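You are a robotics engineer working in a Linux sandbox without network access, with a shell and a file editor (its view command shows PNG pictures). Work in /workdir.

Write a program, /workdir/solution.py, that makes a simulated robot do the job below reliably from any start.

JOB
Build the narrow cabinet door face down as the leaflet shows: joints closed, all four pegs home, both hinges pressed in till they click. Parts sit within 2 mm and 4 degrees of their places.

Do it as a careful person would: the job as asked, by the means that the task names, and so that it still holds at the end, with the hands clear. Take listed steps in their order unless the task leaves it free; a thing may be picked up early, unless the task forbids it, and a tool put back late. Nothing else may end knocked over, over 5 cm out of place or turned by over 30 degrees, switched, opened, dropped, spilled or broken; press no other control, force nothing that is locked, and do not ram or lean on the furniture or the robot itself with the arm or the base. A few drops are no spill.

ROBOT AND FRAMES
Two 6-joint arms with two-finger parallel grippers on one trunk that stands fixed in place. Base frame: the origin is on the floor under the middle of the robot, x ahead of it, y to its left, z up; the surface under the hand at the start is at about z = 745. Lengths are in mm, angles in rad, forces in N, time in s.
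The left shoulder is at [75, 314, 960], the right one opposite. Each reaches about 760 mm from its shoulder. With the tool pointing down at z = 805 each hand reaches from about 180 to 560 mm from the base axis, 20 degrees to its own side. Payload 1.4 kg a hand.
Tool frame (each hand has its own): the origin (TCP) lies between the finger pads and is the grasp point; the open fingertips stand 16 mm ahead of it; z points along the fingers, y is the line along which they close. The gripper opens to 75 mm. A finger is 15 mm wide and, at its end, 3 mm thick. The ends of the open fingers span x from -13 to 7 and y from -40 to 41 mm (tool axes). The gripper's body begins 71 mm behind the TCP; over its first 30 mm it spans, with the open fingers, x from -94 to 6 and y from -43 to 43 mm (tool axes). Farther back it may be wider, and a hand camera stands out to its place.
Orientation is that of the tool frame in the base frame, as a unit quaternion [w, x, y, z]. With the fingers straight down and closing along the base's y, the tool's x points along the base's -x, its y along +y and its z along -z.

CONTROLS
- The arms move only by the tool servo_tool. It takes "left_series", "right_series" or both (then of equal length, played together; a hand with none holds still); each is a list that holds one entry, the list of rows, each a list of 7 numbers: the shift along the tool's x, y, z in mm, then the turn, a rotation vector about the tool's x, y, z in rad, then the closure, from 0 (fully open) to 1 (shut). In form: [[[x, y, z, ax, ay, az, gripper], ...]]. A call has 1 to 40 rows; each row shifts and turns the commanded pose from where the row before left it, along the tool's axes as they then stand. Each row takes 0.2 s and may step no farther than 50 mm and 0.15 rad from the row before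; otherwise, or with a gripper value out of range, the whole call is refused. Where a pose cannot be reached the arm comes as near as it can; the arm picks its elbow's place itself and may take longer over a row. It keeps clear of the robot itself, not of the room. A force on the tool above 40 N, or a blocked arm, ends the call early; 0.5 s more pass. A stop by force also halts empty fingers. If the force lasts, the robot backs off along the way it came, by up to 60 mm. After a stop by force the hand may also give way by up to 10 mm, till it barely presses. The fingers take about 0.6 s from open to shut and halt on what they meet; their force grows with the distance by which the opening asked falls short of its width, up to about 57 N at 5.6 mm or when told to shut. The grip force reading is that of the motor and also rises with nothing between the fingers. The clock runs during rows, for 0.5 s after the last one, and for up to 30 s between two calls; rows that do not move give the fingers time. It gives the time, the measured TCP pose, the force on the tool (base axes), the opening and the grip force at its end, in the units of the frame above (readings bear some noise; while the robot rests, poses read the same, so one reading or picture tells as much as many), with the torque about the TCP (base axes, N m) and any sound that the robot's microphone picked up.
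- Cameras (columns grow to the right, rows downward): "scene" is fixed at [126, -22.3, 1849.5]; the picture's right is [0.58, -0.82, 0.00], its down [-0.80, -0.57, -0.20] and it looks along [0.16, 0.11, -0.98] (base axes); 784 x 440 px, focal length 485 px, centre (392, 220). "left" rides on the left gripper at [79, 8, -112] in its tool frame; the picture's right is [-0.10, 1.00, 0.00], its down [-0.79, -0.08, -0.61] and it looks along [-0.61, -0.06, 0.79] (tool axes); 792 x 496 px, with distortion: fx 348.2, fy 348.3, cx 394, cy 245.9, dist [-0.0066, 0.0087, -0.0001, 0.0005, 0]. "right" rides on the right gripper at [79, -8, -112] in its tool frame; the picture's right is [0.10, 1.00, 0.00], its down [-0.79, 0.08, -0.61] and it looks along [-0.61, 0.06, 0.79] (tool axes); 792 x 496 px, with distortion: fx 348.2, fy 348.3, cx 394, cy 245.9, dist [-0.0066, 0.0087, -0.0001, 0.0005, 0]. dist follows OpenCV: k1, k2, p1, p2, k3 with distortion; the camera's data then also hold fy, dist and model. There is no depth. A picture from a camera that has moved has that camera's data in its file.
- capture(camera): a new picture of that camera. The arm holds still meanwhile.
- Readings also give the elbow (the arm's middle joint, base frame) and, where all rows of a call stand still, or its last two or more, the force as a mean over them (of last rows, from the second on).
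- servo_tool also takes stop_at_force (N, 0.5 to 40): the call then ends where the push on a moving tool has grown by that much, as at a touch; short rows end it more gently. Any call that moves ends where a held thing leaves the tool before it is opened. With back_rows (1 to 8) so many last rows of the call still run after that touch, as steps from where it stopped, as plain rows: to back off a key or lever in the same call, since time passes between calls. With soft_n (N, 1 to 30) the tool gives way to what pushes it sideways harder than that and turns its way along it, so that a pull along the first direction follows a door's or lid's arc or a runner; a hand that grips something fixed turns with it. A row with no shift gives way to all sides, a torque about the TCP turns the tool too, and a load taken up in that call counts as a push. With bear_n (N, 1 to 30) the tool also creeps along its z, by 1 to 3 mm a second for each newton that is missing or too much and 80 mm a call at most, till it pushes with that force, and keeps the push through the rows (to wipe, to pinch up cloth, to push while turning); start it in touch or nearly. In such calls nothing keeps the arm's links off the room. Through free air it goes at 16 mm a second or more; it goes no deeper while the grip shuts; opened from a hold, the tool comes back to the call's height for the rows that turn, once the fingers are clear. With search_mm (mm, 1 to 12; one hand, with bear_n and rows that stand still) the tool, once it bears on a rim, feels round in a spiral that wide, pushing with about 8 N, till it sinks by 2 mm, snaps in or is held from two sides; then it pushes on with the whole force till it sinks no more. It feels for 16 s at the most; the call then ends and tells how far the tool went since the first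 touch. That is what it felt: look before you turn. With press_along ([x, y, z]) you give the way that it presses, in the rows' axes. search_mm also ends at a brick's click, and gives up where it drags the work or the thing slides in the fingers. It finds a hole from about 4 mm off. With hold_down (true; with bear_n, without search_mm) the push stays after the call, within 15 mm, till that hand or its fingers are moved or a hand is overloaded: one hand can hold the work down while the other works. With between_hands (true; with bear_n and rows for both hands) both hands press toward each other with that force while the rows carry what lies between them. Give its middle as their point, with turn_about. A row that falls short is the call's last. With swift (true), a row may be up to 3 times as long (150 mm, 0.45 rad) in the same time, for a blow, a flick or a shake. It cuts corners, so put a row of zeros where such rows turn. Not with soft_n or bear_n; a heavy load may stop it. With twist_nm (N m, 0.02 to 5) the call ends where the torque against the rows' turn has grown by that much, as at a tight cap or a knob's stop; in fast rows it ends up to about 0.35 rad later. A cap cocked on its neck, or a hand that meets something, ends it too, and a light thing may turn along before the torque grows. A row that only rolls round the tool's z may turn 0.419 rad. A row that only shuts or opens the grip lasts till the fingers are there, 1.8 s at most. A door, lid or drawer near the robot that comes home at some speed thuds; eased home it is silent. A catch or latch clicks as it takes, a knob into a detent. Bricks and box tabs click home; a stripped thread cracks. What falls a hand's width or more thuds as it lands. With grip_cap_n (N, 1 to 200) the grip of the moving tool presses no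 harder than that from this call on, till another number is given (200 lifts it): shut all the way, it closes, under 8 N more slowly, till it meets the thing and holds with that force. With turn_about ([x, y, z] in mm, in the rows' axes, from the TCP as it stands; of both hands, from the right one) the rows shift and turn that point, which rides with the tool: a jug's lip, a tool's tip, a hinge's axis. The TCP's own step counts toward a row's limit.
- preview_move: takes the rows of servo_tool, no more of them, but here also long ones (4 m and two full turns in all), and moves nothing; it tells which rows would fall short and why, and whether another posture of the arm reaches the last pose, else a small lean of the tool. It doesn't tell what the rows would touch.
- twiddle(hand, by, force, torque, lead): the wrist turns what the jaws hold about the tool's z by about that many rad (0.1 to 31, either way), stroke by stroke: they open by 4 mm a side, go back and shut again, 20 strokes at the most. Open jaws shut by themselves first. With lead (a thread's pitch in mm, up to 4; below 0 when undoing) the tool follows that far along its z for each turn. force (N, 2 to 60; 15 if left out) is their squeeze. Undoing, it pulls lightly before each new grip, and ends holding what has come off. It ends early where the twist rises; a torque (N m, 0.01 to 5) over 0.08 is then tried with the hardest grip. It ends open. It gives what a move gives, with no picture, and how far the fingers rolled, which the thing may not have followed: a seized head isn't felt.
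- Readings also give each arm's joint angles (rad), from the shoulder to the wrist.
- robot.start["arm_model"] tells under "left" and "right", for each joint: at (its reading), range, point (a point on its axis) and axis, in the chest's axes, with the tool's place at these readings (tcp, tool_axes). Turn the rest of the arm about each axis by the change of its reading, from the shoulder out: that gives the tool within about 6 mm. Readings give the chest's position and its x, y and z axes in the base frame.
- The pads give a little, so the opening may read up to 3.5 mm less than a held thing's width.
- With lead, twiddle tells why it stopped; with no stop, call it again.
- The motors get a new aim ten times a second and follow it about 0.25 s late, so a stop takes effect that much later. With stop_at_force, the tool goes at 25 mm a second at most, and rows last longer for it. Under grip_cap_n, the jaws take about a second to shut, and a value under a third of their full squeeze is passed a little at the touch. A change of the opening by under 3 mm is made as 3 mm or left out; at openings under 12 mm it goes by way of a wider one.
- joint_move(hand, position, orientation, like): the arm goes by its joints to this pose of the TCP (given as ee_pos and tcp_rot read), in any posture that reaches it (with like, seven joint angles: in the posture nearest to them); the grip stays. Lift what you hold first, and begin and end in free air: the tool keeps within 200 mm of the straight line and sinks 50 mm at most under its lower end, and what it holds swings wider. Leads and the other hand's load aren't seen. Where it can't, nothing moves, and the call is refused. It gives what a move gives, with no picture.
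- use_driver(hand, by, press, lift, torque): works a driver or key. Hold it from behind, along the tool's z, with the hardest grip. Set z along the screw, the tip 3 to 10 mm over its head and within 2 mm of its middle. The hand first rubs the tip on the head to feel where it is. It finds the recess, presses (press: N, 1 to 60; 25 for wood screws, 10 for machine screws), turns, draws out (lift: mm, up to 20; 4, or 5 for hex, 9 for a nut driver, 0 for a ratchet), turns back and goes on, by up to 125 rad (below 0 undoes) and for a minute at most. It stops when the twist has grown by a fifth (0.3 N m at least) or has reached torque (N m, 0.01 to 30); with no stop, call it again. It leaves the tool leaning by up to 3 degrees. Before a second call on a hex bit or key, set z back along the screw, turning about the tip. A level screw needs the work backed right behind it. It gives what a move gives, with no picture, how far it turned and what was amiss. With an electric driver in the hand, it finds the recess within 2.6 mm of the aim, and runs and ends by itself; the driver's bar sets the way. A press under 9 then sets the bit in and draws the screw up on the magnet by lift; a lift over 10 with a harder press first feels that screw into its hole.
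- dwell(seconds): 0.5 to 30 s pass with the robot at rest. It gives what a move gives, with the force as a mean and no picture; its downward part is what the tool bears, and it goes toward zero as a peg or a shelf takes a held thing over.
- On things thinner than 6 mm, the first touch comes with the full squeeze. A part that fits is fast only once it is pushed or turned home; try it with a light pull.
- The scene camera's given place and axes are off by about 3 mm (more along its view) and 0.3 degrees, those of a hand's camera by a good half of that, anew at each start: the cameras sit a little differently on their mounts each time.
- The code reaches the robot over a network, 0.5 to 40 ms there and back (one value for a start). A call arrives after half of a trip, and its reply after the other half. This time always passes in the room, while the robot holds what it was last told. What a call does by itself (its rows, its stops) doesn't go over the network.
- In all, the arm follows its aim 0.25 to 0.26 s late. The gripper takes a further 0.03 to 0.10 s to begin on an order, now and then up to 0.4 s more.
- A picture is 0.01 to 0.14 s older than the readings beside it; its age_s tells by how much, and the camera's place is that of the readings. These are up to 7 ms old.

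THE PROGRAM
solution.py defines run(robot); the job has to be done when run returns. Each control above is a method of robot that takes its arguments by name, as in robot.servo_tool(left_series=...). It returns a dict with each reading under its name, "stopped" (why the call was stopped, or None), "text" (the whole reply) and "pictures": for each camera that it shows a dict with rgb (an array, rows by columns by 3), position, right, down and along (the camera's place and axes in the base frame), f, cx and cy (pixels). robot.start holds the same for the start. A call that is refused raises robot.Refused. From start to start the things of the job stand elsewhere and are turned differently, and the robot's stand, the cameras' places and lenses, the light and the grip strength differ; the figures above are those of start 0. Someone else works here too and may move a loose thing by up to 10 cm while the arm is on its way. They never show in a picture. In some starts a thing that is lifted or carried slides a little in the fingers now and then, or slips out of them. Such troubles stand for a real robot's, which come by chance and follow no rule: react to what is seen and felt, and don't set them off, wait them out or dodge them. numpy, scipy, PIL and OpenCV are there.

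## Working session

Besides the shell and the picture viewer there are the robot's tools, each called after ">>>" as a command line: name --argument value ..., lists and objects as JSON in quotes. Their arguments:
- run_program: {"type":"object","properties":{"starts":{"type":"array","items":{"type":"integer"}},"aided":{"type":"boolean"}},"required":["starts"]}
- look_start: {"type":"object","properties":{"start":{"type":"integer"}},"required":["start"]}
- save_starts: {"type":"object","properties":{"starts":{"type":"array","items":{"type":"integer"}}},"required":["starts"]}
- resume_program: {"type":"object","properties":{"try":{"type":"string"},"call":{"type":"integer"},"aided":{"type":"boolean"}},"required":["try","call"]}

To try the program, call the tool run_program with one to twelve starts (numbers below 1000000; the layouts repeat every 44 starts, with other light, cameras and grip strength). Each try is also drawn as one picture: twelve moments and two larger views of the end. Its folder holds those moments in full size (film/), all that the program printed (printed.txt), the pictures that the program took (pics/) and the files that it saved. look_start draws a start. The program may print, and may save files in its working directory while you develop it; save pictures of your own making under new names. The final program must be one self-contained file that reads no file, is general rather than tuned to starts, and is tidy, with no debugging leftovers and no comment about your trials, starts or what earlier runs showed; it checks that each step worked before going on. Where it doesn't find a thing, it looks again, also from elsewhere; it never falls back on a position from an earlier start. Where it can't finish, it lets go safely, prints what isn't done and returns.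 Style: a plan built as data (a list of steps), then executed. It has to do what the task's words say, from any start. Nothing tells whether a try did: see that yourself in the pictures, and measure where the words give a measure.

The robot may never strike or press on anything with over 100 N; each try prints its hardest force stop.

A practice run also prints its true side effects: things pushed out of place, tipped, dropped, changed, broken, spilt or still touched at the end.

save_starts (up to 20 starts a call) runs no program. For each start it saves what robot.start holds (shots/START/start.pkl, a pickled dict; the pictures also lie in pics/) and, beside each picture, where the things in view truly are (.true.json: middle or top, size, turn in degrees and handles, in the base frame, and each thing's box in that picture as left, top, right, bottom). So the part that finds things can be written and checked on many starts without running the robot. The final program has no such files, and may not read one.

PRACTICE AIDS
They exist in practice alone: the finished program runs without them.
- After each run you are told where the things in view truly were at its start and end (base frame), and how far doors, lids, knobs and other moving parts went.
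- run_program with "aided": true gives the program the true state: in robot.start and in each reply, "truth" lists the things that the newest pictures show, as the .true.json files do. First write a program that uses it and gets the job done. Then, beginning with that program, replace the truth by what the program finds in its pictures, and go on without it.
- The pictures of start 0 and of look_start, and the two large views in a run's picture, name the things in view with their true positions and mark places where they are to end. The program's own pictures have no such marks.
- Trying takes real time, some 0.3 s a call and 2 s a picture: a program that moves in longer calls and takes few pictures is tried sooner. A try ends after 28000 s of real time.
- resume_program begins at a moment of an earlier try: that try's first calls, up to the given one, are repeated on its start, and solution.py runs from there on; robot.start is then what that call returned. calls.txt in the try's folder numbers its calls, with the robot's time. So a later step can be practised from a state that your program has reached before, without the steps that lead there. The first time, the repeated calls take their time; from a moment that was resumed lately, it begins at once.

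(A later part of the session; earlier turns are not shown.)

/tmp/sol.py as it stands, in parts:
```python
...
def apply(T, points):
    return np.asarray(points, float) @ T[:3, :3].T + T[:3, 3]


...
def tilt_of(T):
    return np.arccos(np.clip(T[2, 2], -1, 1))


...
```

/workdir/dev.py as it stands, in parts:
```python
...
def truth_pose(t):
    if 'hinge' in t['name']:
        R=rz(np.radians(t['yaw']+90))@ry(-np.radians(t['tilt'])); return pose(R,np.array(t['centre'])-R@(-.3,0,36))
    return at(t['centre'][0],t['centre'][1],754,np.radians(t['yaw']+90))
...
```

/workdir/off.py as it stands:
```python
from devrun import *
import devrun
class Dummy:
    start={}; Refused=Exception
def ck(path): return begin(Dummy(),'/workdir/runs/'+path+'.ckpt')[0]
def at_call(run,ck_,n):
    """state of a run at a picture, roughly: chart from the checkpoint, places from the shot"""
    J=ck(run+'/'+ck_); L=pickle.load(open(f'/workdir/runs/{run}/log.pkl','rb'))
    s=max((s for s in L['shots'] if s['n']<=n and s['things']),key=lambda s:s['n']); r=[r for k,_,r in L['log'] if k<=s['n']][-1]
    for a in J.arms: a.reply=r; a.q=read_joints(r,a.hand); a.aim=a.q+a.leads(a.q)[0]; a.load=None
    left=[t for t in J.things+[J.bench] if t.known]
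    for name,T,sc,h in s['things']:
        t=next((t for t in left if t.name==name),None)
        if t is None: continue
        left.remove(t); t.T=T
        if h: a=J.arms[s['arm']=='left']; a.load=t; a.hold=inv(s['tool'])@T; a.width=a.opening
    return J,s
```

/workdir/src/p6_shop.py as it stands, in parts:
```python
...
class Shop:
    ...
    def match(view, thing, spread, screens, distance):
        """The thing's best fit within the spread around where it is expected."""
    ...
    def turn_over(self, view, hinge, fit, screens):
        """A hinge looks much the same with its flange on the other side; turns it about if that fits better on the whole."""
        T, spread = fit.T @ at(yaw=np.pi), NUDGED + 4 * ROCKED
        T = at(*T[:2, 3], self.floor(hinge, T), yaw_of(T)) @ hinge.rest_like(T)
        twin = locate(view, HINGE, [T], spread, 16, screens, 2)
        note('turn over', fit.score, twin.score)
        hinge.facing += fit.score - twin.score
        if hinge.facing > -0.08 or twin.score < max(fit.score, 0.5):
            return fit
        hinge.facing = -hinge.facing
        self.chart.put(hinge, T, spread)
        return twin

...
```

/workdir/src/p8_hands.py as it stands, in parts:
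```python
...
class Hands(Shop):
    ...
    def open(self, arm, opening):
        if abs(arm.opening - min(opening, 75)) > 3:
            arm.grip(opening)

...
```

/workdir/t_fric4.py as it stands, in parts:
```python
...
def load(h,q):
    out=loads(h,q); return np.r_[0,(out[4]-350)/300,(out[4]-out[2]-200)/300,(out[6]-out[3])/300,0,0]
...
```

>>> run_program --starts '[93,112,123,37,39,23,2,4,8,11,15,18]' --aided true

```text
start 93: the program ran to its end; ended at 1432 s after 837 calls; force stops 0; side effects: none; picture: runs/042_start93/film.png
truly, at the start (base frame, mm): bored stile middle [451.0, 46.0, 763.0], turned -90.0 degrees; plain stile middle [346.0, 411.0, 763.0], turned 0.0 degrees; door rail middle [257.0, -79.0, 763.0], turned 141.0 degrees; door rail middle [230.0, -288.0, 763.0], turned -140.0 degrees; raised door panel middle [405.0, -239.0, 760.0], turned -90.0 degrees; walnut peg middle [401.0, 326.0, 772.0], turned -90.0 degrees; walnut peg middle [401.0, 281.0, 772.0], turned -90.0 degrees; walnut peg middle [451.0, 326.0, 772.0], turned -90.0 degrees; walnut peg middle [451.0, 281.0, 772.0], turned -90.0 degrees; press-in hinge middle [240.0, 304.0, 790.0], turned -90.0 degrees; press-in hinge middle [320.0, 304.0, 790.0], turned -90.0 degrees; door layout board middle [438.0, 46.0, 756.0], turned -90.0 degrees; cabinet door leaflet middle [601.0, 46.0, 887.0], turned -90.0 degrees
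truly, at the end (base frame, mm): bored stile middle [456.0, 50.0, 763.0], turned -90.0 degrees; plain stile middle [355.0, 50.0, 763.0], turned 90.0 degrees; door rail middle [405.0, 174.0, 763.0], turned -90.0 degrees; door rail middle [405.0, -74.0, 763.0], turned 90.0 degrees; raised door panel middle [405.0, 50.0, 760.0], turned -90.0 degrees; walnut peg middle [367.0, 174.0, 775.0], turned -91.0 degrees; walnut peg middle [443.0, 174.0, 775.0], turned -59.0 degrees; walnut peg middle [444.0, -74.0, 775.0], turned -164.0 degrees; walnut peg middle [367.0, -74.0, 775.0], turned -90.0 degrees; press-in hinge middle [459.0, -12.0, 798.0], turned -90.0 degrees; press-in hinge middle [459.0, 112.0, 798.0], turned -90.0 degrees; folded orange t-shirt middle [354.0, -531.0, 774.0], turned -89.0 degrees; folded orange t-shirt middle [362.0, -528.0, 754.0], turned -91.0 degrees; door layout board middle [438.0, 46.0, 756.0], turned -90.0 degrees
Setback: the right arm was stopped: injected: the held thing left the tool
Setback: the left arm was stopped: injected: the held thing left the tool
Setback: the right arm was stopped: injected: the held thing left the tool
Setback: the left arm was stopped: injected: the held thing left the tool
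Setback: the right arm was stopped: injected: the held thing left the tool
Setback: the hinge is not safe in the hand

start 112: the program ran to its end; ended at 1371 s after 708 calls; force stops 0; side effects: none; picture: runs/042_start112/film.png
truly, at the start (base frame, mm): bored stile middle [501.0, 96.0, 763.0], turned -90.0 degrees; plain stile middle [396.0, 461.0, 763.0], turned 0.0 degrees; door rail middle [295.0, -12.0, 763.0], turned -178.0 degrees; door rail middle [271.0, -200.0, 763.0], turned 131.0 degrees; raised door panel middle [455.0, -189.0, 760.0], turned -90.0 degrees; walnut peg middle [451.0, 376.0, 772.0], turned -90.0 degrees; walnut peg middle [451.0, 331.0, 772.0], turned -90.0 degrees; walnut peg middle [501.0, 376.0, 772.0], turned -90.0 degrees; walnut peg middle [501.0, 331.0, 772.0], turned -90.0 degrees; press-in hinge middle [267.0, 381.0, 766.0], turned 146.0 degrees; press-in hinge middle [370.0, 354.0, 790.0], turned -90.0 degrees; door layout board middle [488.0, 96.0, 756.0], turned -90.0 degrees; cabinet door leaflet middle [651.0, 96.0, 887.0], turned -90.0 degrees
truly, at the end (base frame, mm): bored stile middle [506.0, 95.0, 763.0], turned -90.0 degrees; plain stile middle [406.0, 94.0, 763.0], turned 90.0 degrees; door rail middle [456.0, 218.0, 763.0], turned -90.0 degrees; door rail middle [456.0, -30.0, 763.0], turned 90.0 degrees; raised door panel middle [456.0, 93.0, 760.0], turned -90.0 degrees; walnut peg middle [494.0, 219.0, 775.0], turned -90.0 degrees; walnut peg middle [494.0, -30.0, 775.0], turned -165.0 degrees; walnut peg middle [418.0, -30.0, 775.0], turned -89.0 degrees; press-in hinge middle [267.0, 381.0, 766.0], turned 146.0 degrees; press-in hinge middle [370.0, 354.0, 790.0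], turned -94.0 degrees; folded orange t-shirt middle [404.0, -481.0, 774.0], turned -89.0 degrees; folded orange t-shirt middle [412.0, -478.0, 754.0], turned -91.0 degrees; door layout board middle [488.0, 96.0, 756.0], turned -90.0 degrees
Setback: the right arm was stopped: injected: the held thing left the tool
Setback: the right arm was stopped: injected: the held thing left the tool
Setback: the left arm was stopped: injected: the held thing left the tool
Setback: the left arm was stopped: injected: the held thing left the tool
Setback: the left arm was stopped: injected: the held thing left the tool
Setback: the peg is not where it was
Setback: the peg is not where it was
Setback: the peg is not where it was
Setback: the peg is not where it was
Setback: the peg is not where it was
Setback: the peg is not where it was
Setback: the peg is not between the fingers
Setback: the peg is not where it was
Setback: the peg is not where it was
Setback: the peg is not between the fingers
Setback: the peg is not between the fingers

start 123: the program ran to its end; ended at 1643 s after 980 calls; force stops 0; side effects: none; picture: runs/042_start123/film.png
truly, at the start (base frame, mm): bored stile middle [550.0, -4.0, 763.0], turned -90.0 degrees; plain stile middle [519.0, 373.0, 763.0], turned -13.0 degrees; door rail middle [328.0, -91.0, 763.0], turned 132.0 degrees; door rail middle [360.0, -339.0, 763.0], turned 90.0 degrees; raised door panel middle [505.0, -289.0, 760.0], turned -90.0 degrees; walnut peg middle [501.0, 276.0, 772.0], turned -90.0 degrees; walnut peg middle [501.0, 231.0, 772.0], turned -90.0 degrees; walnut peg middle [551.0, 276.0, 772.0], turned -90.0 degrees; walnut peg middle [551.0, 231.0, 772.0], turned -90.0 degrees; press-in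 hinge middle [340.0, 254.0, 790.0], turned -90.0 degrees; press-in hinge middle [420.0, 254.0, 790.0], turned -90.0 degrees; door layout board middle [538.0, -4.0, 756.0], turned -90.0 degrees; cabinet door leaflet middle [701.0, -4.0, 887.0], turned -90.0 degrees
truly, at the end (base frame, mm): bored stile middle [555.0, -4.0, 763.0], turned -90.0 degrees; plain stile middle [455.0, -4.0, 763.0], turned -90.0 degrees; door rail middle [506.0, 120.0, 763.0], turned -90.0 degrees; door rail middle [505.0, -128.0, 763.0], turned 90.0 degrees; raised door panel middle [505.0, -6.0, 760.0], turned 90.0 degrees; walnut peg middle [543.0, -128.0, 775.0], turned -150.0 degrees; walnut peg middle [544.0, 120.0, 775.0], turned -46.0 degrees; walnut peg middle [587.0, 258.0, 758.0], turned 108.0 degrees; walnut peg middle [460.0, -186.0, 772.0], turned -76.0 degrees; press-in hinge middle [341.0, 247.0, 790.0], turned -83.0 degrees; folded orange t-shirt middle [454.0, -581.0, 774.0], turned -89.0 degrees; folded orange t-shirt middle [462.0, -578.0, 754.0], turned -91.0 degrees
Setback: the left arm was stopped: injected: the held thing left the tool
Setback: the left arm was stopped: injected: the held thing left the tool
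Setback: the left arm was stopped: stopped in row 6 (left hand): the held thing left the tool; the commanded pose is now the measured one
Setback: the left arm was stopped: injected: the held thing left the tool
Setback: the peg does not find its hole
Setback: the peg does not find its hole
Setback: the right arm was stopped: injected: the held thing left the tool
Setback: the peg is not where it was
Setback: the peg is not where it was
Setback: the peg is not where it was
Setback: the peg is not where it was
Setback: the peg is not between the fingers
Setback: the peg is not between the fingers
Setback: the peg is not between the fingers
Setback: the peg is not where it was
Setback: the peg is not between the fingers

start 37: the program ran to its end; ended at 2218 s after 1145 calls; force stops 0; side effects: none; picture: runs/042_start37/film.png
truly, at the start (base frame, mm): bored stile middle [460.0, -47.0, 763.0], turned -89.0 degrees; plain stile middle [345.0, 316.0, 763.0], turned 1.0 degrees; door rail middle [260.0, -253.0, 763.0], turned -164.0 degrees; door rail middle [278.0, -387.0, 763.0], turned 91.0 degrees; raised door panel middle [422.0, -333.0, 760.0], turned -89.0 degrees; walnut peg middle [403.0, 232.0, 772.0], turned -89.0 degrees; walnut peg middle [404.0, 187.0, 772.0], turned -89.0 degrees; walnut peg middle [453.0, 233.0, 772.0], turned -89.0 degrees; walnut peg middle [454.0, 188.0, 772.0], turned -89.0 degrees; press-in hinge middle [216.0, 248.0, 766.0], turned -161.0 degrees; press-in hinge middle [337.0, 215.0, 766.0], turned -57.0 degrees; door layout board middle [447.0, -47.0, 756.0], turned -89.0 degrees; cabinet door leaflet middle [610.0, -43.0, 887.0], turned -89.0 degrees
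truly, at the end (base frame, mm): bored stile middle [464.0, -42.0, 763.0], turned -89.0 degrees; plain stile middle [364.0, -45.0, 763.0], turned 91.0 degrees; door rail middle [411.0, 81.0, 763.0], turned -88.0 degrees; door rail middle [417.0, -167.0, 763.0], turned 92.0 degrees; raised door panel middle [415.0, -43.0, 760.0], turned 92.0 degrees; walnut peg middle [449.0, 82.0, 775.0], turned -167.0 degrees; walnut peg middle [378.0, -169.0, 775.0], turned 121.0 degrees; walnut peg middle [373.0, 79.0, 775.0], turned 39.0 degrees; press-in hinge middle [469.0, -104.0, 798.0], turned -88.0 degrees; press-in hinge middle [466.0, 20.0, 798.0], turned -89.0 degrees; folded orange t-shirt middle [354.0, -631.0, 774.0], turned -89.0 degrees; folded orange t-shirt middle [362.0, -628.0, 754.0], turned -91.0 degrees; door layout board middle [447.0, -47.0, 756.0], turned -89.0 degrees
Setback: the right arm was stopped: injected: the held thing left the tool
Setback: the left arm was stopped: injected: the held thing left the tool
Setback: the right arm was stopped: injected: the held thing left the tool
Setback: the left arm was stopped: injected: the held thing left the tool
Setback: the right arm was stopped: injected: the held thing left the tool
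Setback: the left arm was stopped: injected: the held thing left the tool
Setback: the left arm was stopped: injected: the held thing left the tool
Setback: the hinge does not find its hole

start 39: the program ran to its end; ended at 2113 s after 1014 calls; force stops 0; side effects: none; picture: runs/042_start39/film.png
truly, at the start (base frame, mm): bored stile middle [500.0, -4.0, 763.0], turned -90.0 degrees; plain stile middle [396.0, 361.0, 763.0], turned 0.0 degrees; door rail middle [274.0, -80.0, 763.0], turned 115.0 degrees; door rail middle [276.0, -331.0, 763.0], turned -62.0 degrees; raised door panel middle [455.0, -289.0, 760.0], turned -90.0 degrees; walnut peg middle [451.0, 276.0, 772.0], turned -90.0 degrees; walnut peg middle [451.0, 231.0, 772.0], turned -90.0 degrees; walnut peg middle [501.0, 276.0, 772.0], turned -90.0 degrees; walnut peg middle [501.0, 231.0, 772.0], turned -90.0 degrees; press-in hinge middle [291.0, 297.0, 766.0], turned -158.0 degrees; press-in hinge middle [572.0, 278.0, 766.0], turned 46.0 degrees; door layout board middle [488.0, -4.0, 756.0], turned -90.0 degrees; cabinet door leaflet middle [651.0, -4.0, 887.0], turned -90.0 degrees
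truly, at the end (base frame, mm): bored stile middle [506.0, -5.0, 763.0], turned -90.0 degrees; plain stile middle [406.0, -5.0, 763.0], turned 90.0 degrees; door rail middle [456.0, 119.0, 763.0], turned -90.0 degrees; door rail middle [456.0, -129.0, 763.0], turned 90.0 degrees; raised door panel middle [456.0, -5.0, 760.0], turned -90.0 degrees; walnut peg middle [494.0, 119.0, 775.0], turned -135.0 degrees; walnut peg middle [356.0, 114.0, 758.0], turned -76.0 degrees; walnut peg middle [494.0, -129.0, 775.0], turned 45.0 degrees; walnut peg middle [501.0, 230.0, 772.0], turned 169.0 degrees; press-in hinge middle [291.0, 297.0, 766.0], turned -158.0 degrees; press-in hinge middle [572.0, 278.0, 766.0], turned 46.0 degrees; folded orange t-shirt middle [404.0, -581.0, 774.0], turned -89.0 degrees; folded orange t-shirt middle [412.0, -578.0, 754.0], turned -91.0 degrees
Setback: the right arm was stopped: injected: the held thing left the tool
Setback: the right arm was stopped: injected: the held thing left the tool
Setback: the right arm was stopped: injected: the held thing left the tool
Setback: the left arm was stopped: injected: the held thing left the tool
Setback: the left arm was stopped: injected: the held thing left the tool
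Setback: the left arm was stopped: injected: the held thing left the tool
Setback: the peg is not where it was
Setback: the peg is not where it was
Setback: the peg is not where it was
Setback: the peg is not where it was
Setback: the peg is not where it was
Setback: the peg is not where it was
Setback: the peg is not where it was
Setback: the peg is not where it was
Setback: the peg is not where it was
Setback: the peg is not where it was
Setback: the peg is not where it was

start 23: the program ran to its end; ended at 1633 s after 722 calls; force stops 0; side effects: none; picture: runs/042_start23/film.png
truly, at the start (base frame, mm): bored stile middle [451.0, 96.0, 763.0], turned -90.0 degrees; plain stile middle [422.0, 501.0, 763.0], turned 169.0 degrees; door rail middle [260.0, -139.0, 763.0], turned -90.0 degrees; door rail middle [237.0, 7.0, 763.0], turned 26.0 degrees; raised door panel middle [405.0, -189.0, 760.0], turned -90.0 degrees; walnut peg middle [401.0, 376.0, 772.0], turned -90.0 degrees; walnut peg middle [401.0, 331.0, 772.0], turned -90.0 degrees; walnut peg middle [451.0, 376.0, 772.0], turned -90.0 degrees; walnut peg middle [451.0, 331.0, 772.0], turned -90.0 degrees; press-in hinge middle [190.0, 268.0, 760.0], turned 87.0 degrees; press-in hinge middle [332.0, 381.0, 766.0], turned 86.0 degrees; door layout board middle [438.0, 96.0, 756.0], turned -90.0 degrees; cabinet door leaflet middle [601.0, 96.0, 887.0], turned -90.0 degrees
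truly, at the end (base frame, mm): bored stile middle [456.0, 96.0, 763.0], turned -90.0 degrees; plain stile middle [356.0, 97.0, 763.0], turned 90.0 degrees; door rail middle [406.0, -27.0, 763.0], turned 90.0 degrees; door rail middle [406.0, 220.0, 763.0], turned -90.0 degrees; raised door panel middle [406.0, 95.0, 760.0], turned -91.0 degrees; walnut peg middle [439.0, 266.0, 772.0], turned -122.0 degrees; walnut peg middle [402.0, 345.0, 770.0], turned -1.0 degrees; walnut peg middle [438.0, 362.0, 784.0], turned -72.0 degrees; walnut peg middle [452.0, 313.0, 772.0], turned -90.0 degrees; press-in hinge middle [332.0, 381.0, 766.0], turned 86.0 degrees; folded orange t-shirt middle [354.0, -481.0, 774.0], turned -89.0 degrees; folded orange t-shirt middle [362.0, -478.0, 754.0], turned -91.0 degrees; door layout board middle [438.0, 96.0, 756.0], turned -90.0 degrees; cabinet door leaflet middle [601.0, 96.0, 887.0], turned -90.0 degrees
Setback: the left arm was stopped: stopped in row 5 (left hand): the held thing left the tool; the commanded pose is now the measured one
Setback: the right arm was stopped: injected: the held thing left the tool
Setback: the left arm was stopped: injected: the held thing left the tool
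Setback: the peg is lost
Setback: the left arm was stopped: injected: the held thing left the tool
Setback: the peg is not where it was
Setback: the peg is not where it was
Setback: the left arm was stopped: injected: the held thing left the tool
Setback: the left arm was stopped: injected: the held thing left the tool
Setback: the peg is not where it was
Setback: the peg is not where it was

start 2: the program ran to its end; ended at 1592 s after 790 calls; force stops 0; side effects: none; picture: runs/042_start2/film.png
truly, at the start (base frame, mm): bored stile middle [561.0, 115.0, 763.0], turned -90.0 degrees; plain stile middle [537.0, 482.0, 763.0], turned -1.0 degrees; door rail middle [338.0, -67.0, 763.0], turned 176.0 degrees; door rail middle [372.0, -221.0, 763.0], turned 90.0 degrees; raised door panel middle [517.0, -170.0, 760.0], turned -90.0 degrees; walnut peg middle [511.0, 395.0, 772.0], turned -90.0 degrees; walnut peg middle [511.0, 350.0, 772.0], turned -90.0 degrees; walnut peg middle [561.0, 395.0, 772.0], turned -90.0 degrees; walnut peg middle [561.0, 350.0, 772.0], turned -90.0 degrees; press-in hinge middle [333.0, 387.0, 766.0], turned 88.0 degrees; press-in hinge middle [414.0, 385.0, 766.0], turned 40.0 degrees; door layout board middle [549.0, 115.0, 756.0], turned -90.0 degrees
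truly, at the end (base frame, mm): bored stile middle [567.0, 114.0, 763.0], turned -90.0 degrees; plain stile middle [467.0, 115.0, 763.0], turned 90.0 degrees; door rail middle [517.0, 239.0, 763.0], turned -90.0 degrees; door rail middle [517.0, -9.0, 763.0], turned 90.0 degrees; raised door panel middle [517.0, 115.0, 760.0], turned -89.0 degrees; walnut peg middle [555.0, 238.0, 775.0], turned -165.0 degrees; walnut peg middle [524.0, 349.0, 770.0], turned -89.0 degrees; walnut peg middle [556.0, -10.0, 775.0], turned -167.0 degrees; walnut peg middle [479.0, -9.0, 775.0], turned -135.0 degrees; press-in hinge middle [333.0, 387.0, 766.0], turned 88.0 degrees; press-in hinge middle [415.0, 385.0, 766.0], turned 40.0 degrees; folded orange t-shirt middle [454.0, -481.0, 774.0], turned -89.0 degrees; folded orange t-shirt middle [462.0, -478.0, 754.0], turned -91.0 degrees; door layout board middle [549.0, 115.0, 756.0], turned -90.0 degrees
Setback: the left arm was stopped: injected: the held thing left the tool
Setback: the right arm was stopped: injected: the held thing left the tool
Setback: the left arm was stopped: injected: the held thing left the tool
Setback: the peg is not where it was
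Setback: the peg is not where it was
Setback: the peg is not where it was
Setback: the peg is not where it was
Setback: the peg is not where it was
Setback: the peg is not where it was
Setback: the peg is not where it was
Setback: the peg is not where it was
Setback: the peg is not where it was
Setback: the peg is not where it was
Setback: the peg is not where it was
Setback: the peg is not where it was
Setback: the peg is not where it was

start 4: the program ran to its end; ended at 1366 s after 801 calls; force stops 0; side effects: none; picture: runs/042_start4/film.png
truly, at the start (base frame, mm): bored stile middle [501.0, 96.0, 763.0], turned -90.0 degrees; plain stile middle [396.0, 461.0, 763.0], turned 0.0 degrees; door rail middle [283.0, -149.0, 763.0], turned 83.0 degrees; door rail middle [287.0, -64.0, 763.0], turned 78.0 degrees; raised door panel middle [455.0, -189.0, 760.0], turned -90.0 degrees; walnut peg middle [451.0, 376.0, 772.0], turned -90.0 degrees; walnut peg middle [451.0, 331.0, 772.0], turned -90.0 degrees; walnut peg middle [501.0, 376.0, 772.0], turned -90.0 degrees; walnut peg middle [501.0, 331.0, 772.0], turned -90.0 degrees; press-in hinge middle [290.0, 354.0, 790.0], turned -90.0 degrees; press-in hinge middle [582.0, 394.0, 766.0], turned 30.0 degrees; door layout board middle [488.0, 96.0, 756.0], turned -90.0 degrees; cabinet door leaflet middle [651.0, 96.0, 887.0], turned -90.0 degrees
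truly, at the end (base frame, mm): bored stile middle [506.0, 94.0, 763.0], turned -90.0 degrees; plain stile middle [405.0, 94.0, 763.0], turned 90.0 degrees; door rail middle [455.0, -30.0, 763.0], turned 90.0 degrees; door rail middle [456.0, 218.0, 763.0], turned -90.0 degrees; raised door panel middle [456.0, 94.0, 760.0], turned -90.0 degrees; walnut peg middle [417.0, -30.0, 775.0], turned 167.0 degrees; walnut peg middle [494.0, 218.0, 775.0], turned -90.0 degrees; walnut peg middle [493.0, -30.0, 775.0], turned -169.0 degrees; walnut peg middle [417.0, 218.0, 775.0], turned -76.0 degrees; press-in hinge middle [509.0, 156.0, 798.0], turned -90.0 degrees; press-in hinge middle [509.0, 32.0, 798.0], turned -90.0 degrees; folded orange t-shirt middle [404.0, -481.0, 774.0], turned -89.0 degrees; folded orange t-shirt middle [412.0, -478.0, 754.0], turned -91.0 degrees; door layout board middle [488.0, 96.0, 756.0], turned -90.0 degrees
Setback: the right arm was stopped: injected: the held thing left the tool
Setback: the rail is not where it was
Setback: the left arm was stopped: injected: the held thing left the tool
Setback: the left arm was stopped: injected: the held thing left the tool
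Setback: the left arm was stopped: stopped in row 32 (left hand): the held thing left the tool; the commanded pose is now the measured one
Setback: the left arm was stopped: stopped in row 6 (left hand): the held thing left the tool; the commanded pose is now the measured one

start 8: the program ran to its end; ended at 1607 s after 925 calls; force stops 0; side effects: none; picture: runs/042_start8/film.png
truly, at the start (base frame, mm): bored stile middle [551.0, 96.0, 763.0], turned -90.0 degrees; plain stile middle [421.0, 383.0, 763.0], turned 94.0 degrees; door rail middle [313.0, -61.0, 763.0], turned 147.0 degrees; door rail middle [355.0, -193.0, 763.0], turned 138.0 degrees; raised door panel middle [505.0, -189.0, 760.0], turned -90.0 degrees; walnut peg middle [501.0, 376.0, 772.0], turned -90.0 degrees; walnut peg middle [501.0, 331.0, 772.0], turned -90.0 degrees; walnut peg middle [551.0, 376.0, 772.0], turned -90.0 degrees; press-in hinge middle [622.0, 390.0, 766.0], turned 137.0 degrees; press-in hinge middle [305.0, 384.0, 766.0], turned 118.0 degrees; door layout board middle [538.0, 96.0, 756.0], turned -90.0 degrees
truly, at the end (base frame, mm): bored stile middle [556.0, 98.0, 763.0], turned -90.0 degrees; plain stile middle [455.0, 98.0, 763.0], turned 90.0 degrees; door rail middle [505.0, 222.0, 763.0], turned -90.0 degrees; door rail middle [505.0, -26.0, 763.0], turned 90.0 degrees; raised door panel middle [506.0, 98.0, 760.0], turned 90.0 degrees; walnut peg middle [543.0, 222.0, 775.0], turned -169.0 degrees; walnut peg middle [467.0, -26.0, 775.0], turned -77.0 degrees; walnut peg middle [543.0, -26.0, 775.0], turned -169.0 degrees; walnut peg middle [467.0, 222.0, 775.0], turned -123.0 degrees; press-in hinge middle [558.0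, 36.0, 798.0], turned -90.0 degrees; press-in hinge middle [558.0, 160.0, 798.0], turned -90.0 degrees; folded orange t-shirt middle [454.0, -481.0, 774.0], turned -89.0 degrees; folded orange t-shirt middle [462.0, -478.0, 754.0], turned -91.0 degrees; door layout board middle [538.0, 96.0, 756.0], turned -90.0 degrees
Setback: the left arm was stopped: injected: the held thing left the tool
Setback: the left arm was stopped: injected: the held thing left the tool
Setback: the left arm was stopped: injected: the held thing left the tool
Setback: the rail is not where it was
Setback: the right arm was stopped: injected: the held thing left the tool
Setback: the right arm was stopped: injected: the held thing left the tool
Setback: the right arm was stopped: injected: the held thing left the tool
Setback: the right arm was stopped: injected: the held thing left the tool

start 11: the program ran to its end; ended at 1908 s after 1001 calls; force stops 0; side effects: none; picture: runs/042_start11/film.png
truly, at the start (base frame, mm): bored stile middle [455.0, 61.0, 763.0], turned -91.0 degrees; plain stile middle [354.0, 427.0, 763.0], turned -1.0 degrees; door rail middle [234.0, -155.0, 763.0], turned -51.0 degrees; door rail middle [254.0, -25.0, 763.0], turned -89.0 degrees; raised door panel middle [407.0, -224.0, 760.0], turned -91.0 degrees; walnut peg middle [408.0, 341.0, 772.0], turned -91.0 degrees; walnut peg middle [408.0, 296.0, 772.0], turned -91.0 degrees; walnut peg middle [458.0, 341.0, 772.0], turned -91.0 degrees; walnut peg middle [458.0, 296.0, 772.0], turned -91.0 degrees; press-in hinge middle [253.0, 345.0, 766.0], turned -40.0 degrees; press-in hinge middle [342.0, 338.0, 766.0], turned -164.0 degrees; door layout board middle [443.0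, 61.0, 756.0], turned -91.0 degrees; cabinet door leaflet middle [606.0, 59.0, 887.0], turned -91.0 degrees
truly, at the end (base frame, mm): bored stile middle [460.0, 57.0, 763.0], turned -90.0 degrees; plain stile middle [360.0, 58.0, 763.0], turned 89.0 degrees; door rail middle [409.0, -66.0, 763.0], turned 89.0 degrees; door rail middle [411.0, 182.0, 763.0], turned -91.0 degrees; raised door panel middle [410.0, 59.0, 760.0], turned -91.0 degrees; walnut peg middle [449.0, 181.0, 775.0], turned 33.0 degrees; walnut peg middle [373.0, 182.0, 775.0], turned -138.0 degrees; walnut peg middle [371.0, -66.0, 775.0], turned 180.0 degrees; walnut peg middle [447.0, -67.0, 775.0], turned -76.0 degrees; press-in hinge middle [463.0, -5.0, 798.0], turned -90.0 degrees; press-in hinge middle [464.0, 119.0, 798.0], turned -90.0 degrees; folded orange t-shirt middle [354.0, -531.0, 774.0], turned -89.0 degrees; folded orange t-shirt middle [362.0, -528.0, 754.0], turned -91.0 degrees; door layout board middle [443.0, 61.0, 756.0], turned -91.0 degrees
Setback: the right arm was stopped: injected: the held thing left the tool
Setback: the right arm was stopped: injected: the held thing left the tool
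Setback: the panel is lost
Setback: the left arm was stopped: injected: the held thing left the tool
Setback: the left arm was stopped: injected: the held thing left the tool
Setback: the left arm was stopped: injected: the held thing left the tool

start 15: the program ran to its end; ended at 1140 s after 707 calls; force stops 0; side effects: none; picture: runs/042_start15/film.png
truly, at the start (base frame, mm): bored stile middle [551.0, 96.0, 763.0], turned -90.0 degrees; plain stile middle [423.0, 454.0, 763.0], turned 175.0 degrees; door rail middle [349.0, -76.0, 763.0], turned -147.0 degrees; door rail middle [360.0, -239.0, 763.0], turned 90.0 degrees; raised door panel middle [505.0, -189.0, 760.0], turned -90.0 degrees; walnut peg middle [501.0, 376.0, 772.0], turned -90.0 degrees; walnut peg middle [501.0, 331.0, 772.0], turned -90.0 degrees; walnut peg middle [551.0, 376.0, 772.0], turned -90.0 degrees; walnut peg middle [551.0, 331.0, 772.0], turned -90.0 degrees; press-in hinge middle [340.0, 354.0, 790.0], turned -90.0 degrees; press-in hinge middle [420.0, 354.0, 790.0], turned -90.0 degrees; door layout board middle [538.0, 96.0, 756.0], turned -90.0 degrees
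truly, at the end (base frame, mm): bored stile middle [556.0, 98.0, 763.0], turned -90.0 degrees; plain stile middle [455.0, 98.0, 763.0], turned 90.0 degrees; door rail middle [506.0, 222.0, 763.0], turned -90.0 degrees; door rail middle [505.0, -26.0, 763.0], turned 90.0 degrees; raised door panel middle [507.0, 98.0, 760.0], turned -90.0 degrees; walnut peg middle [544.0, 222.0, 775.0], turned -165.0 degrees; walnut peg middle [467.0, -26.0, 775.0], turned -79.0 degrees; walnut peg middle [543.0, -26.0, 775.0], turned -169.0 degrees; walnut peg middle [468.0, 222.0, 775.0], turned -89.0 degrees; press-in hinge middle [559.0, 36.0, 798.0], turned -91.0 degrees; press-in hinge middle [559.0, 160.0, 798.0], turned -90.0 degrees; folded orange t-shirt middle [454.0, -481.0, 774.0], turned -89.0 degrees; folded orange t-shirt middle [462.0, -478.0, 754.0], turned -91.0 degrees; door layout board middle [538.0, 96.0, 756.0], turned -90.0 degrees
Setback: the left arm was stopped: stopped in row 11 (left hand): the held thing left the tool; the commanded pose is now the measured one
Setback: the panel is not where it was
Setback: the left arm was stopped: injected: the held thing left the tool

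start 18: the program ran to its end; ended at 2023 s after 1045 calls; force stops 0; side effects: none; picture: runs/042_start18/film.png
truly, at the start (base frame, mm): bored stile middle [558.0, -1.0, 763.0], turned -90.0 degrees; plain stile middle [453.0, 364.0, 763.0], turned 0.0 degrees; door rail middle [388.0, -78.0, 763.0], turned 86.0 degrees; door rail middle [294.0, -137.0, 763.0], turned -180.0 degrees; raised door panel middle [513.0, -286.0, 760.0], turned -90.0 degrees; press-in hinge middle [333.0, 278.0, 766.0], turned -25.0 degrees; press-in hinge middle [456.0, 257.0, 766.0], turned -18.0 degrees; folded orange t-shirt middle [454.0, -581.0, 774.0], turned -89.0 degrees; folded orange t-shirt middle [462.0, -578.0, 754.0], turned -91.0 degrees
truly, at the end (base frame, mm): bored stile middle [563.0, 2.0, 763.0], turned -90.0 degrees; plain stile middle [462.0, 2.0, 763.0], turned 90.0 degrees; door rail middle [513.0, 127.0, 763.0], turned -90.0 degrees; door rail middle [512.0, -121.0, 763.0], turned 90.0 degrees; raised door panel middle [513.0, 1.0, 760.0], turned -90.0 degrees; walnut peg middle [551.0, -122.0, 775.0], turned -105.0 degrees; walnut peg middle [551.0, 126.0, 775.0], turned -56.0 degrees; walnut peg middle [474.0, -122.0, 775.0], turned -179.0 degrees; walnut peg middle [474.0, 126.0, 775.0], turned -146.0 degrees; press-in hinge middle [566.0, -60.0, 798.0], turned -91.0 degrees; press-in hinge middle [566.0, 64.0, 798.0], turned -90.0 degrees; folded orange t-shirt middle [454.0, -581.0, 774.0], turned -89.0 degrees; folded orange t-shirt middle [462.0, -578.0, 754.0], turned -91.0 degrees
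Setback: the left arm was stopped: injected: the held thing left the tool
Setback: the left arm was stopped: injected: the held thing left the tool
Setback: the left arm was stopped: injected: the held thing left the tool
Setback: the peg is not where it was
Setback: the peg is not where it was
Setback: the peg is not in its hole
Setback: the left arm was stopped: injected: the held thing left the tool
Setback: the right arm was stopped: injected: the held thing left the tool
Setback: the right arm was stopped: injected: the held thing left the tool
```

```bash
cd /workdir; grep -A45 'PASSED panel' runs/042_start123/notes.txt | grep -v -e shove -e ckpt | cut -c1-220 | head -40; python3 - <<'EOF'
from off import *
L=pickle.load(open('runs/042_start123/log.pkl','rb'))
last=None
for s in L['shots']:
    for t in s['truth'] or []:
        if 'plain' in t['name'] and (last is None or (t['tilt'],)!=last):
            print(s['n'],{k:v for k,v in t.items() if k not in('box',)}); last=(t['tilt'],)
EOF
```

```text
[278] PASSED panel
[278] STEP plain stile 0 188.84
[278] fetch plain stile left 7.51 False [-37.08 377.68   0.61] 1.11 grip [ 0.    3.   19.68] [-0.   -0.17 -0.98]
[289] took plain stile left True 51.50 [-1.58  0.16 -0.58  0.27  0.39 -0.01]
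[291] DROP plain stile 10 35
[292] SETBACK the left arm was stopped: injected: the held thing left the tool 
[296] find plain stile True
[298] confirm plain stile 0 0
[298] unconfirmed plain stile False 0.00
[300] confirm plain stile 0 0
[300] unconfirmed plain stile True 362.87
[302] confirm plain stile 0.35 0.30
[302] STEP plain stile 1 172.54
[302] fetch plain stile left 2.48 True [-70.56 345.08  -0.19] 0.00 grip [-0.   -4.69 20.15] [ 0.    0.34 -0.94]
[312] took plain stile left True 51.80 [-0.56 -0.26 -0.43 -0.1  -0.03 -0.21]
[317] tips [-123.82  124.01]
[328] door pla [-115.1    0.4    0.4] -180.0; pan [-50.6  -1.8   0. ] 179.6; rai [-50.1 124.4  -0. ] 0.4; rai [ -50.1 -124.     0.1] 179.8; stile [ 5.8 -0.6  0.1]
[331] door pla [-114.7    2.     0.1] -179.9; pan [-50.5  -1.8   0. ] 179.5; rai [-50.  124.4  -0. ] 0.4; rai [ -50.1 -124.     0.1] 179.8; stile [ 5.9 -0.5  0.1]
[331] push left 70 [ 0.57  0.   -0.82] [-14.89   0.    20.8 ]
[351] door pla [-100.    1.    0.] -180.0; stile [ 6.  -0.5  0.1]
[351] TRUTH boredsti [556, -5, 763] y0 t0; plainsti [456, -4, 763] y0 t180; doorrai [506, 120, 763] y0 t0; doorrai [506, -128, 763] y180 t0; doorpan [505, -6, 760] y180 t0;
[351] PASSED plain stile
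[351] STEP far left peg 0 inf
[351] fetch peg left 2.72 True [-55.33 235.68  -0.04] 0.03 grip [-2.31  4.01 39.73] [ 0.17 -0.3  -0.94]
[359] took peg left True 6.50 [-0.7   0.16 -0.41  0.02  0.21 -0.45]
[361] hold left [ 9.65 -0.27 39.07] [-10.16 -18.28 -57.81]
[377] over [ 0.24 -0.07 -0.32 -0.01 -0.01 -0.  ] [ 9.64 -0.25 39.17] [0.47 0.23 0.6 ]
4 {'name': 'plain stile', 'centre': [519.0, 373.0, 763.0], 'size': [300.0, 52.0, 19.0], 'yaw': -13.0, 'tilt': 0, 'foot_top_z': [754.0, 773.0]}
298 {'name': 'plain stile', 'centre': [485.0, 340.0, 763.0], 'size': [300.0, 52.0, 19.0], 'yaw': 2.0, 'tilt': 180, 'foot_top_z': [754.0, 773.0]}
314 {'name': 'plain stile', 'centre': [482.0, 340.0, 785.0], 'size': [300.0, 52.0, 19.0], 'yaw': 2.0, 'tilt': 179, 'foot_top_z': [774.0, 796.0]}
319 {'name': 'plain stile', 'centre': [423.0, -4.0, 765.0], 'size': [300.0, 52.0, 19.0], 'yaw': -90.0, 'tilt': 180, 'foot_top_z': [755.0, 774.0]}
328 {'name': 'plain stile', 'centre': [441.0, -3.0, 764.0], 'size': [300.0, 52.0, 19.0], 'yaw': -90.0, 'tilt': 179, 'foot_top_z': [754.0, 774.0]}
331 {'name': 'plain stile', 'centre': [441.0, -4.0, 763.0], 'size': [300.0, 52.0, 19.0], 'yaw': -90.0, 'tilt': 180, 'foot_top_z': [754.0, 773.0]}
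```

```bash
cd /workdir; python3 show.py 042_start123 -l 286 316; python3 show.py 042_start123 290 300 302 306 -c 2 -p
```

```text
289 l bor:0.83 pla:0.97 ben:0.87
291 l bor:0.89 *pla:0.92 ben:0.92
298 l bor:0.91 pan:0.53 rai:0.77 rai:0.80 hin:0.58 ben:0.94
300 l bor:0.81 rai:0.78 hin:0.56 hin:0.51 ben:0.84
302 l pla:0.75 hin:0.41 ben:0.87
305 l bor:0.76 pla:0.86 hin:0.33 ben:0.86
307 l pla:0.85 hin:0.33 ben:0.86
312 l pla:0.84 hin:0.42
314 l bor:0.74 *pla:0.86 hin:0.33 ben:0.77
316 l bor:0.97 *pla:0.86
```

View /workdir/v/a.png

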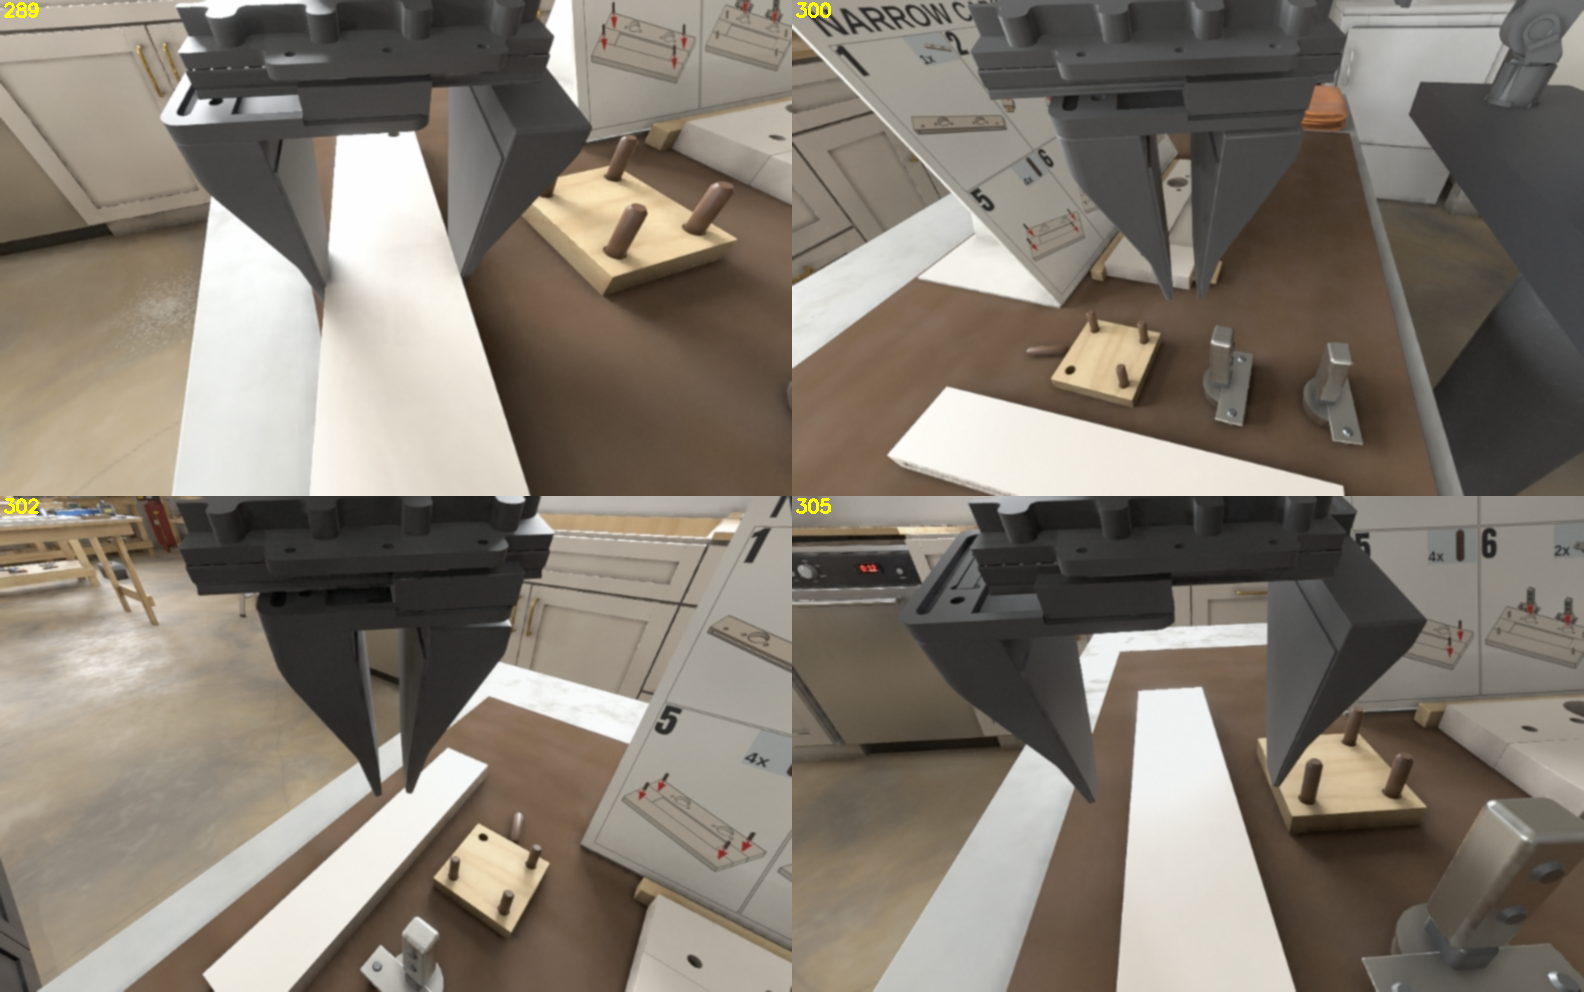

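```bash
cd /workdir; cat > pg.py <<'EOF'
"""notes after the drop of a kind, with the true places"""
import sys,re
from off import *
run,kind,a,b=sys.argv[1],sys.argv[2],int(sys.argv[3]),int(sys.argv[4])
L=pickle.load(open(f'runs/{run}/log.pkl','rb')); rows=[]
for l in open(f'runs/{run}/notes.txt'):
    m=re.match(r'\[(\d+)\]',l)
    if m and a<=int(m.group(1))<=b and not any(k in l for k in('shove','ckpt','TRUTH','STEP',' find ',' door ',' over ','stooped','turn over')): rows.append((int(m.group(1)),l.strip()[:150]))
seen={}; 
for s in L['shots']:
    if not a<=s['n']<=b: continue
    B=[T for n,T,_,_ in s['things'] if n=='bored stile']; tb=[t for z in L['shots'] if z['n']<=s['n'] for t in z['truth'] or [] if 'bored' in t['name']][-1]
    tr=[(tuple(int(v) for v in apply(inv(truth_pose(tb)),t['centre']).round()),int(t['tilt']),int(t['yaw']+90)) for t in s['truth'] or [] if kind in t['name'] and not(kind=='peg' and abs(t['centre'][2]-775)<1 and t['tilt']<3)]
    est=[(tuple(int(v) for v in apply(inv(B[0])@T,(PEG if kind=='peg' else HINGE).middle*(kind in('peg','hinge'))).round()),int(tilt_of(T)/DEG),sc and round(float(sc),2)) for n,T,sc,h in s['things'] if kind in n and not(kind=='peg' and abs(abs(apply(inv(B[0]),T[:3,3])[1])-124)<2 and tilt_of(T)<.1)] if B else []
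    if tr or est: rows.append((s['n']-.5,f"   {s['n']} true {tr} est {est}"))
for _,l in sorted(rows,key=lambda r:r[0]): print(l.replace(', ',','))
EOF
grep -n -e 'DROP peg' runs/042_start{112,123,39,23,2,18}/notes.txt | cut -c1-100; python3 pg.py 042_start112 peg 500 620
```

```text
runs/042_start112/notes.txt:250:[503] DROP peg 11 38
runs/042_start123/notes.txt:396:[825] DROP peg 1 9
runs/042_start39/notes.txt:330:[711] DROP peg 7 18
runs/042_start39/notes.txt:380:[819] DROP peg 2 28
runs/042_start23/notes.txt:174:[394] DROP peg 1 13
runs/042_start23/notes.txt:232:[585] DROP peg 9 14
runs/042_start23/notes.txt:272:[640] DROP peg 2 9
runs/042_start23/notes.txt:296:[677] DROP peg 7 40
runs/042_start2/notes.txt:219:[452] DROP peg 1 23
runs/042_start18/notes.txt:187:[383] DROP peg 7 22
runs/042_start18/notes.txt:365:[753] DROP peg 4 30
   501 true [((-55,280,18),0,0)] est [((-55,282,18),0,None)]
[501] took peg left True 6.70 [ 0.29 -0.29  0.93 -0.07 -0.24  0.2 ]
   503 true [((-53,280,43),0,0)] est [((-52,281,43),0,0.94)]
[503] hold left [-2.26 -0.01 39.07] [  0.23  -0.05 -59.62]
[503] DROP peg 11 38
[504] SETBACK the left arm was stopped: injected: the held thing left the tool
   510 true [((-78,240,18),0,34)] est [((-86,219,18),0,None)]
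[510] confirm peg 0 0
[510] unconfirmed peg True 108.91
   512 true [((-78,240,18),0,34)] est [((-21,134,37),0,0.6)]
[512] confirm peg 0.23 0.17
[512] fetch peg left 1.67 True [-20.95 133.96  19.01] 0.00 grip [-2.19  2.19 40.  ] [ 0.12 -0.12 -0.98]
   515 true [((-78,240,18),0,34)] est [((-21,134,37),0,None)]
[515] SETBACK the peg is not where it was
   519 true [((-78,240,18),0,34)] est []
[519] confirm peg 0 0.09
[519] unconfirmed peg True 104.77
   521 true [((-78,240,18),0,34)] est [((-60,229,18),0,None)]
[521] confirm peg 0.13 0
[521] fetch peg left 0.89 True [-64.11 248.63  -0.01] 0.00 grip [-0.   -1.6  40.02] [ 0.  0. -1.]
   523 true [((-78,240,18),0,34)] est [((-64,249,18),0,None)]
[523] SETBACK the peg is not where it was
   527 true [((-78,240,18),0,34)] est [((-64,249,18),0,None)]
[527] confirm peg 0 0
[527] unconfirmed peg True 56.28
   529 true [((-78,240,18),0,34)] est [((-11,229,18),0,None)]
[529] confirm peg 0.19 0
[529] unconfirmed peg True 76.44
   531 true [((-78,240,18),0,34)] est [((-59,289,18),0,None)]
[531] confirm peg 0.13 0
[531] fetch peg left 1.06 True [-64.54 269.98  -0.01] 0.00 grip [-1.55 -0.41 40.02] [ 0.  0. -1.]
   533 true [((-78,240,18),0,34)] est [((-65,270,18),0,None)]
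[533] SETBACK the peg is not where it was
   537 true [((-78,240,18),0,34)] est [((-65,270,18),0,None)]
[537] confirm peg 0 0
[537] unconfirmed peg True 32.23
   539 true [((-78,240,18),0,34)] est [((-64,249,18),0,0.45)]
[539] confirm peg 0.11 0.00
[539] unconfirmed peg False 52.05
   541 true [((-78,240,18),0,34)] est [((-65,290,18),0,None)]
[541] confirm peg 0.00 0
[541] unconfirmed peg False 19.71
   543 true [((-78,240,18),0,34)] est [((-9,237,18),0,0.79)]
[543] confirm peg 0 0.24
[543] fetch peg left 1.22 True [-54.94 278.51  -0.01] 0.00 grip [ 0.    1.6  40.02] [ 0.  0. -1.]
   546 true [((-78,240,18),0,34)] est [((-55,279,18),0,None)]
[546] SETBACK the peg is not where it was
   550 true [((-78,240,18),0,34)] est [((-55,279,18),0,None)]
[550] confirm peg 0 0
[550] fetch peg left 1.69 True [-63.08 279.92   0.  ] 0.00 grip [-2.19 -2.19 40.  ] [ 0.12  0.12 -0.98]
   552 true [((-78,240,18),0,34)] est [((-63,280,18),0,None)]
[552] SETBACK the peg is not where it was
   556 true [((-78,240,18),0,34)] est [((-63,280,18),0,None)]
[556] confirm peg 0 0
[556] unconfirmed peg False 0.83
   558 true [((-78,240,18),0,34)] est [((-64,280,18),0,None)]
[558] confirm peg 0 0
[558] unconfirmed peg False 44.55
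   560 true [((-78,240,18),0,34)] est [((-21,293,18),0,None)]
[560] confirm peg 0 0
[560] unconfirmed peg False 45.63
   562 true [((-78,240,18),0,34)] est []
   564 true [((-78,240,18),0,34)] est []
   566 true [((-78,240,18),0,34)] est []
   568 true [((-78,240,18),0,34)] est []
   570 true [((-78,240,18),0,34)] est [((-136,242,18),0,None)]
[570] confirm peg 0 0
[570] unconfirmed peg False 0.03
   572 true [((-78,240,18),0,34)] est [((-136,242,18),0,None)]
[572] confirm peg 0 0
[572] unconfirmed peg False 0.01
   574 true [((-78,240,18),0,34)] est [((-136,242,18),0,None)]
[574] confirm peg 0 0
[574] unconfirmed peg False 113.04
   576 true [((-78,240,18),0,34)] est []
   578 true [((-78,240,18),0,34)] est []
   580 true [((-78,240,18),0,34)] est []
   591 true [((-78,240,18),0,34)] est []
   596 true [((-78,240,18),0,34)] est []
   606 true [((-78,240,18),0,34)] est []
   608 true [((-78,240,18),0,34)] est []
   610 true [((-78,240,18),0,34)] est [((-14,281,18),0,0.46)]
[610] confirm peg 0 0.11
[610] unconfirmed peg True 46.00
   612 true [((-78,240,18),0,34)] est [((-66,293,18),0,0.45)]
[612] confirm peg 0.23 0.24
[612] fetch peg left 1.68 True [-65.55 293.09   0.01] 0.00 grip [ 0.8  -1.39 40.02] [ 0.  0. -1.]
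   615 true [((-78,240,18),0,34)] est [((-66,293,18),0,None)]
[615] SETBACK the peg is not where it was
   619 true [((-78,240,18),0,34)] est [((-66,293,18),0,None)]
[619] confirm peg 0 0
[619] unconfirmed peg False 71.78
```

```bash
cd /workdir; python3 show.py 042_start112 510 512 521 543 -c 2
```

```text
(no output)
```

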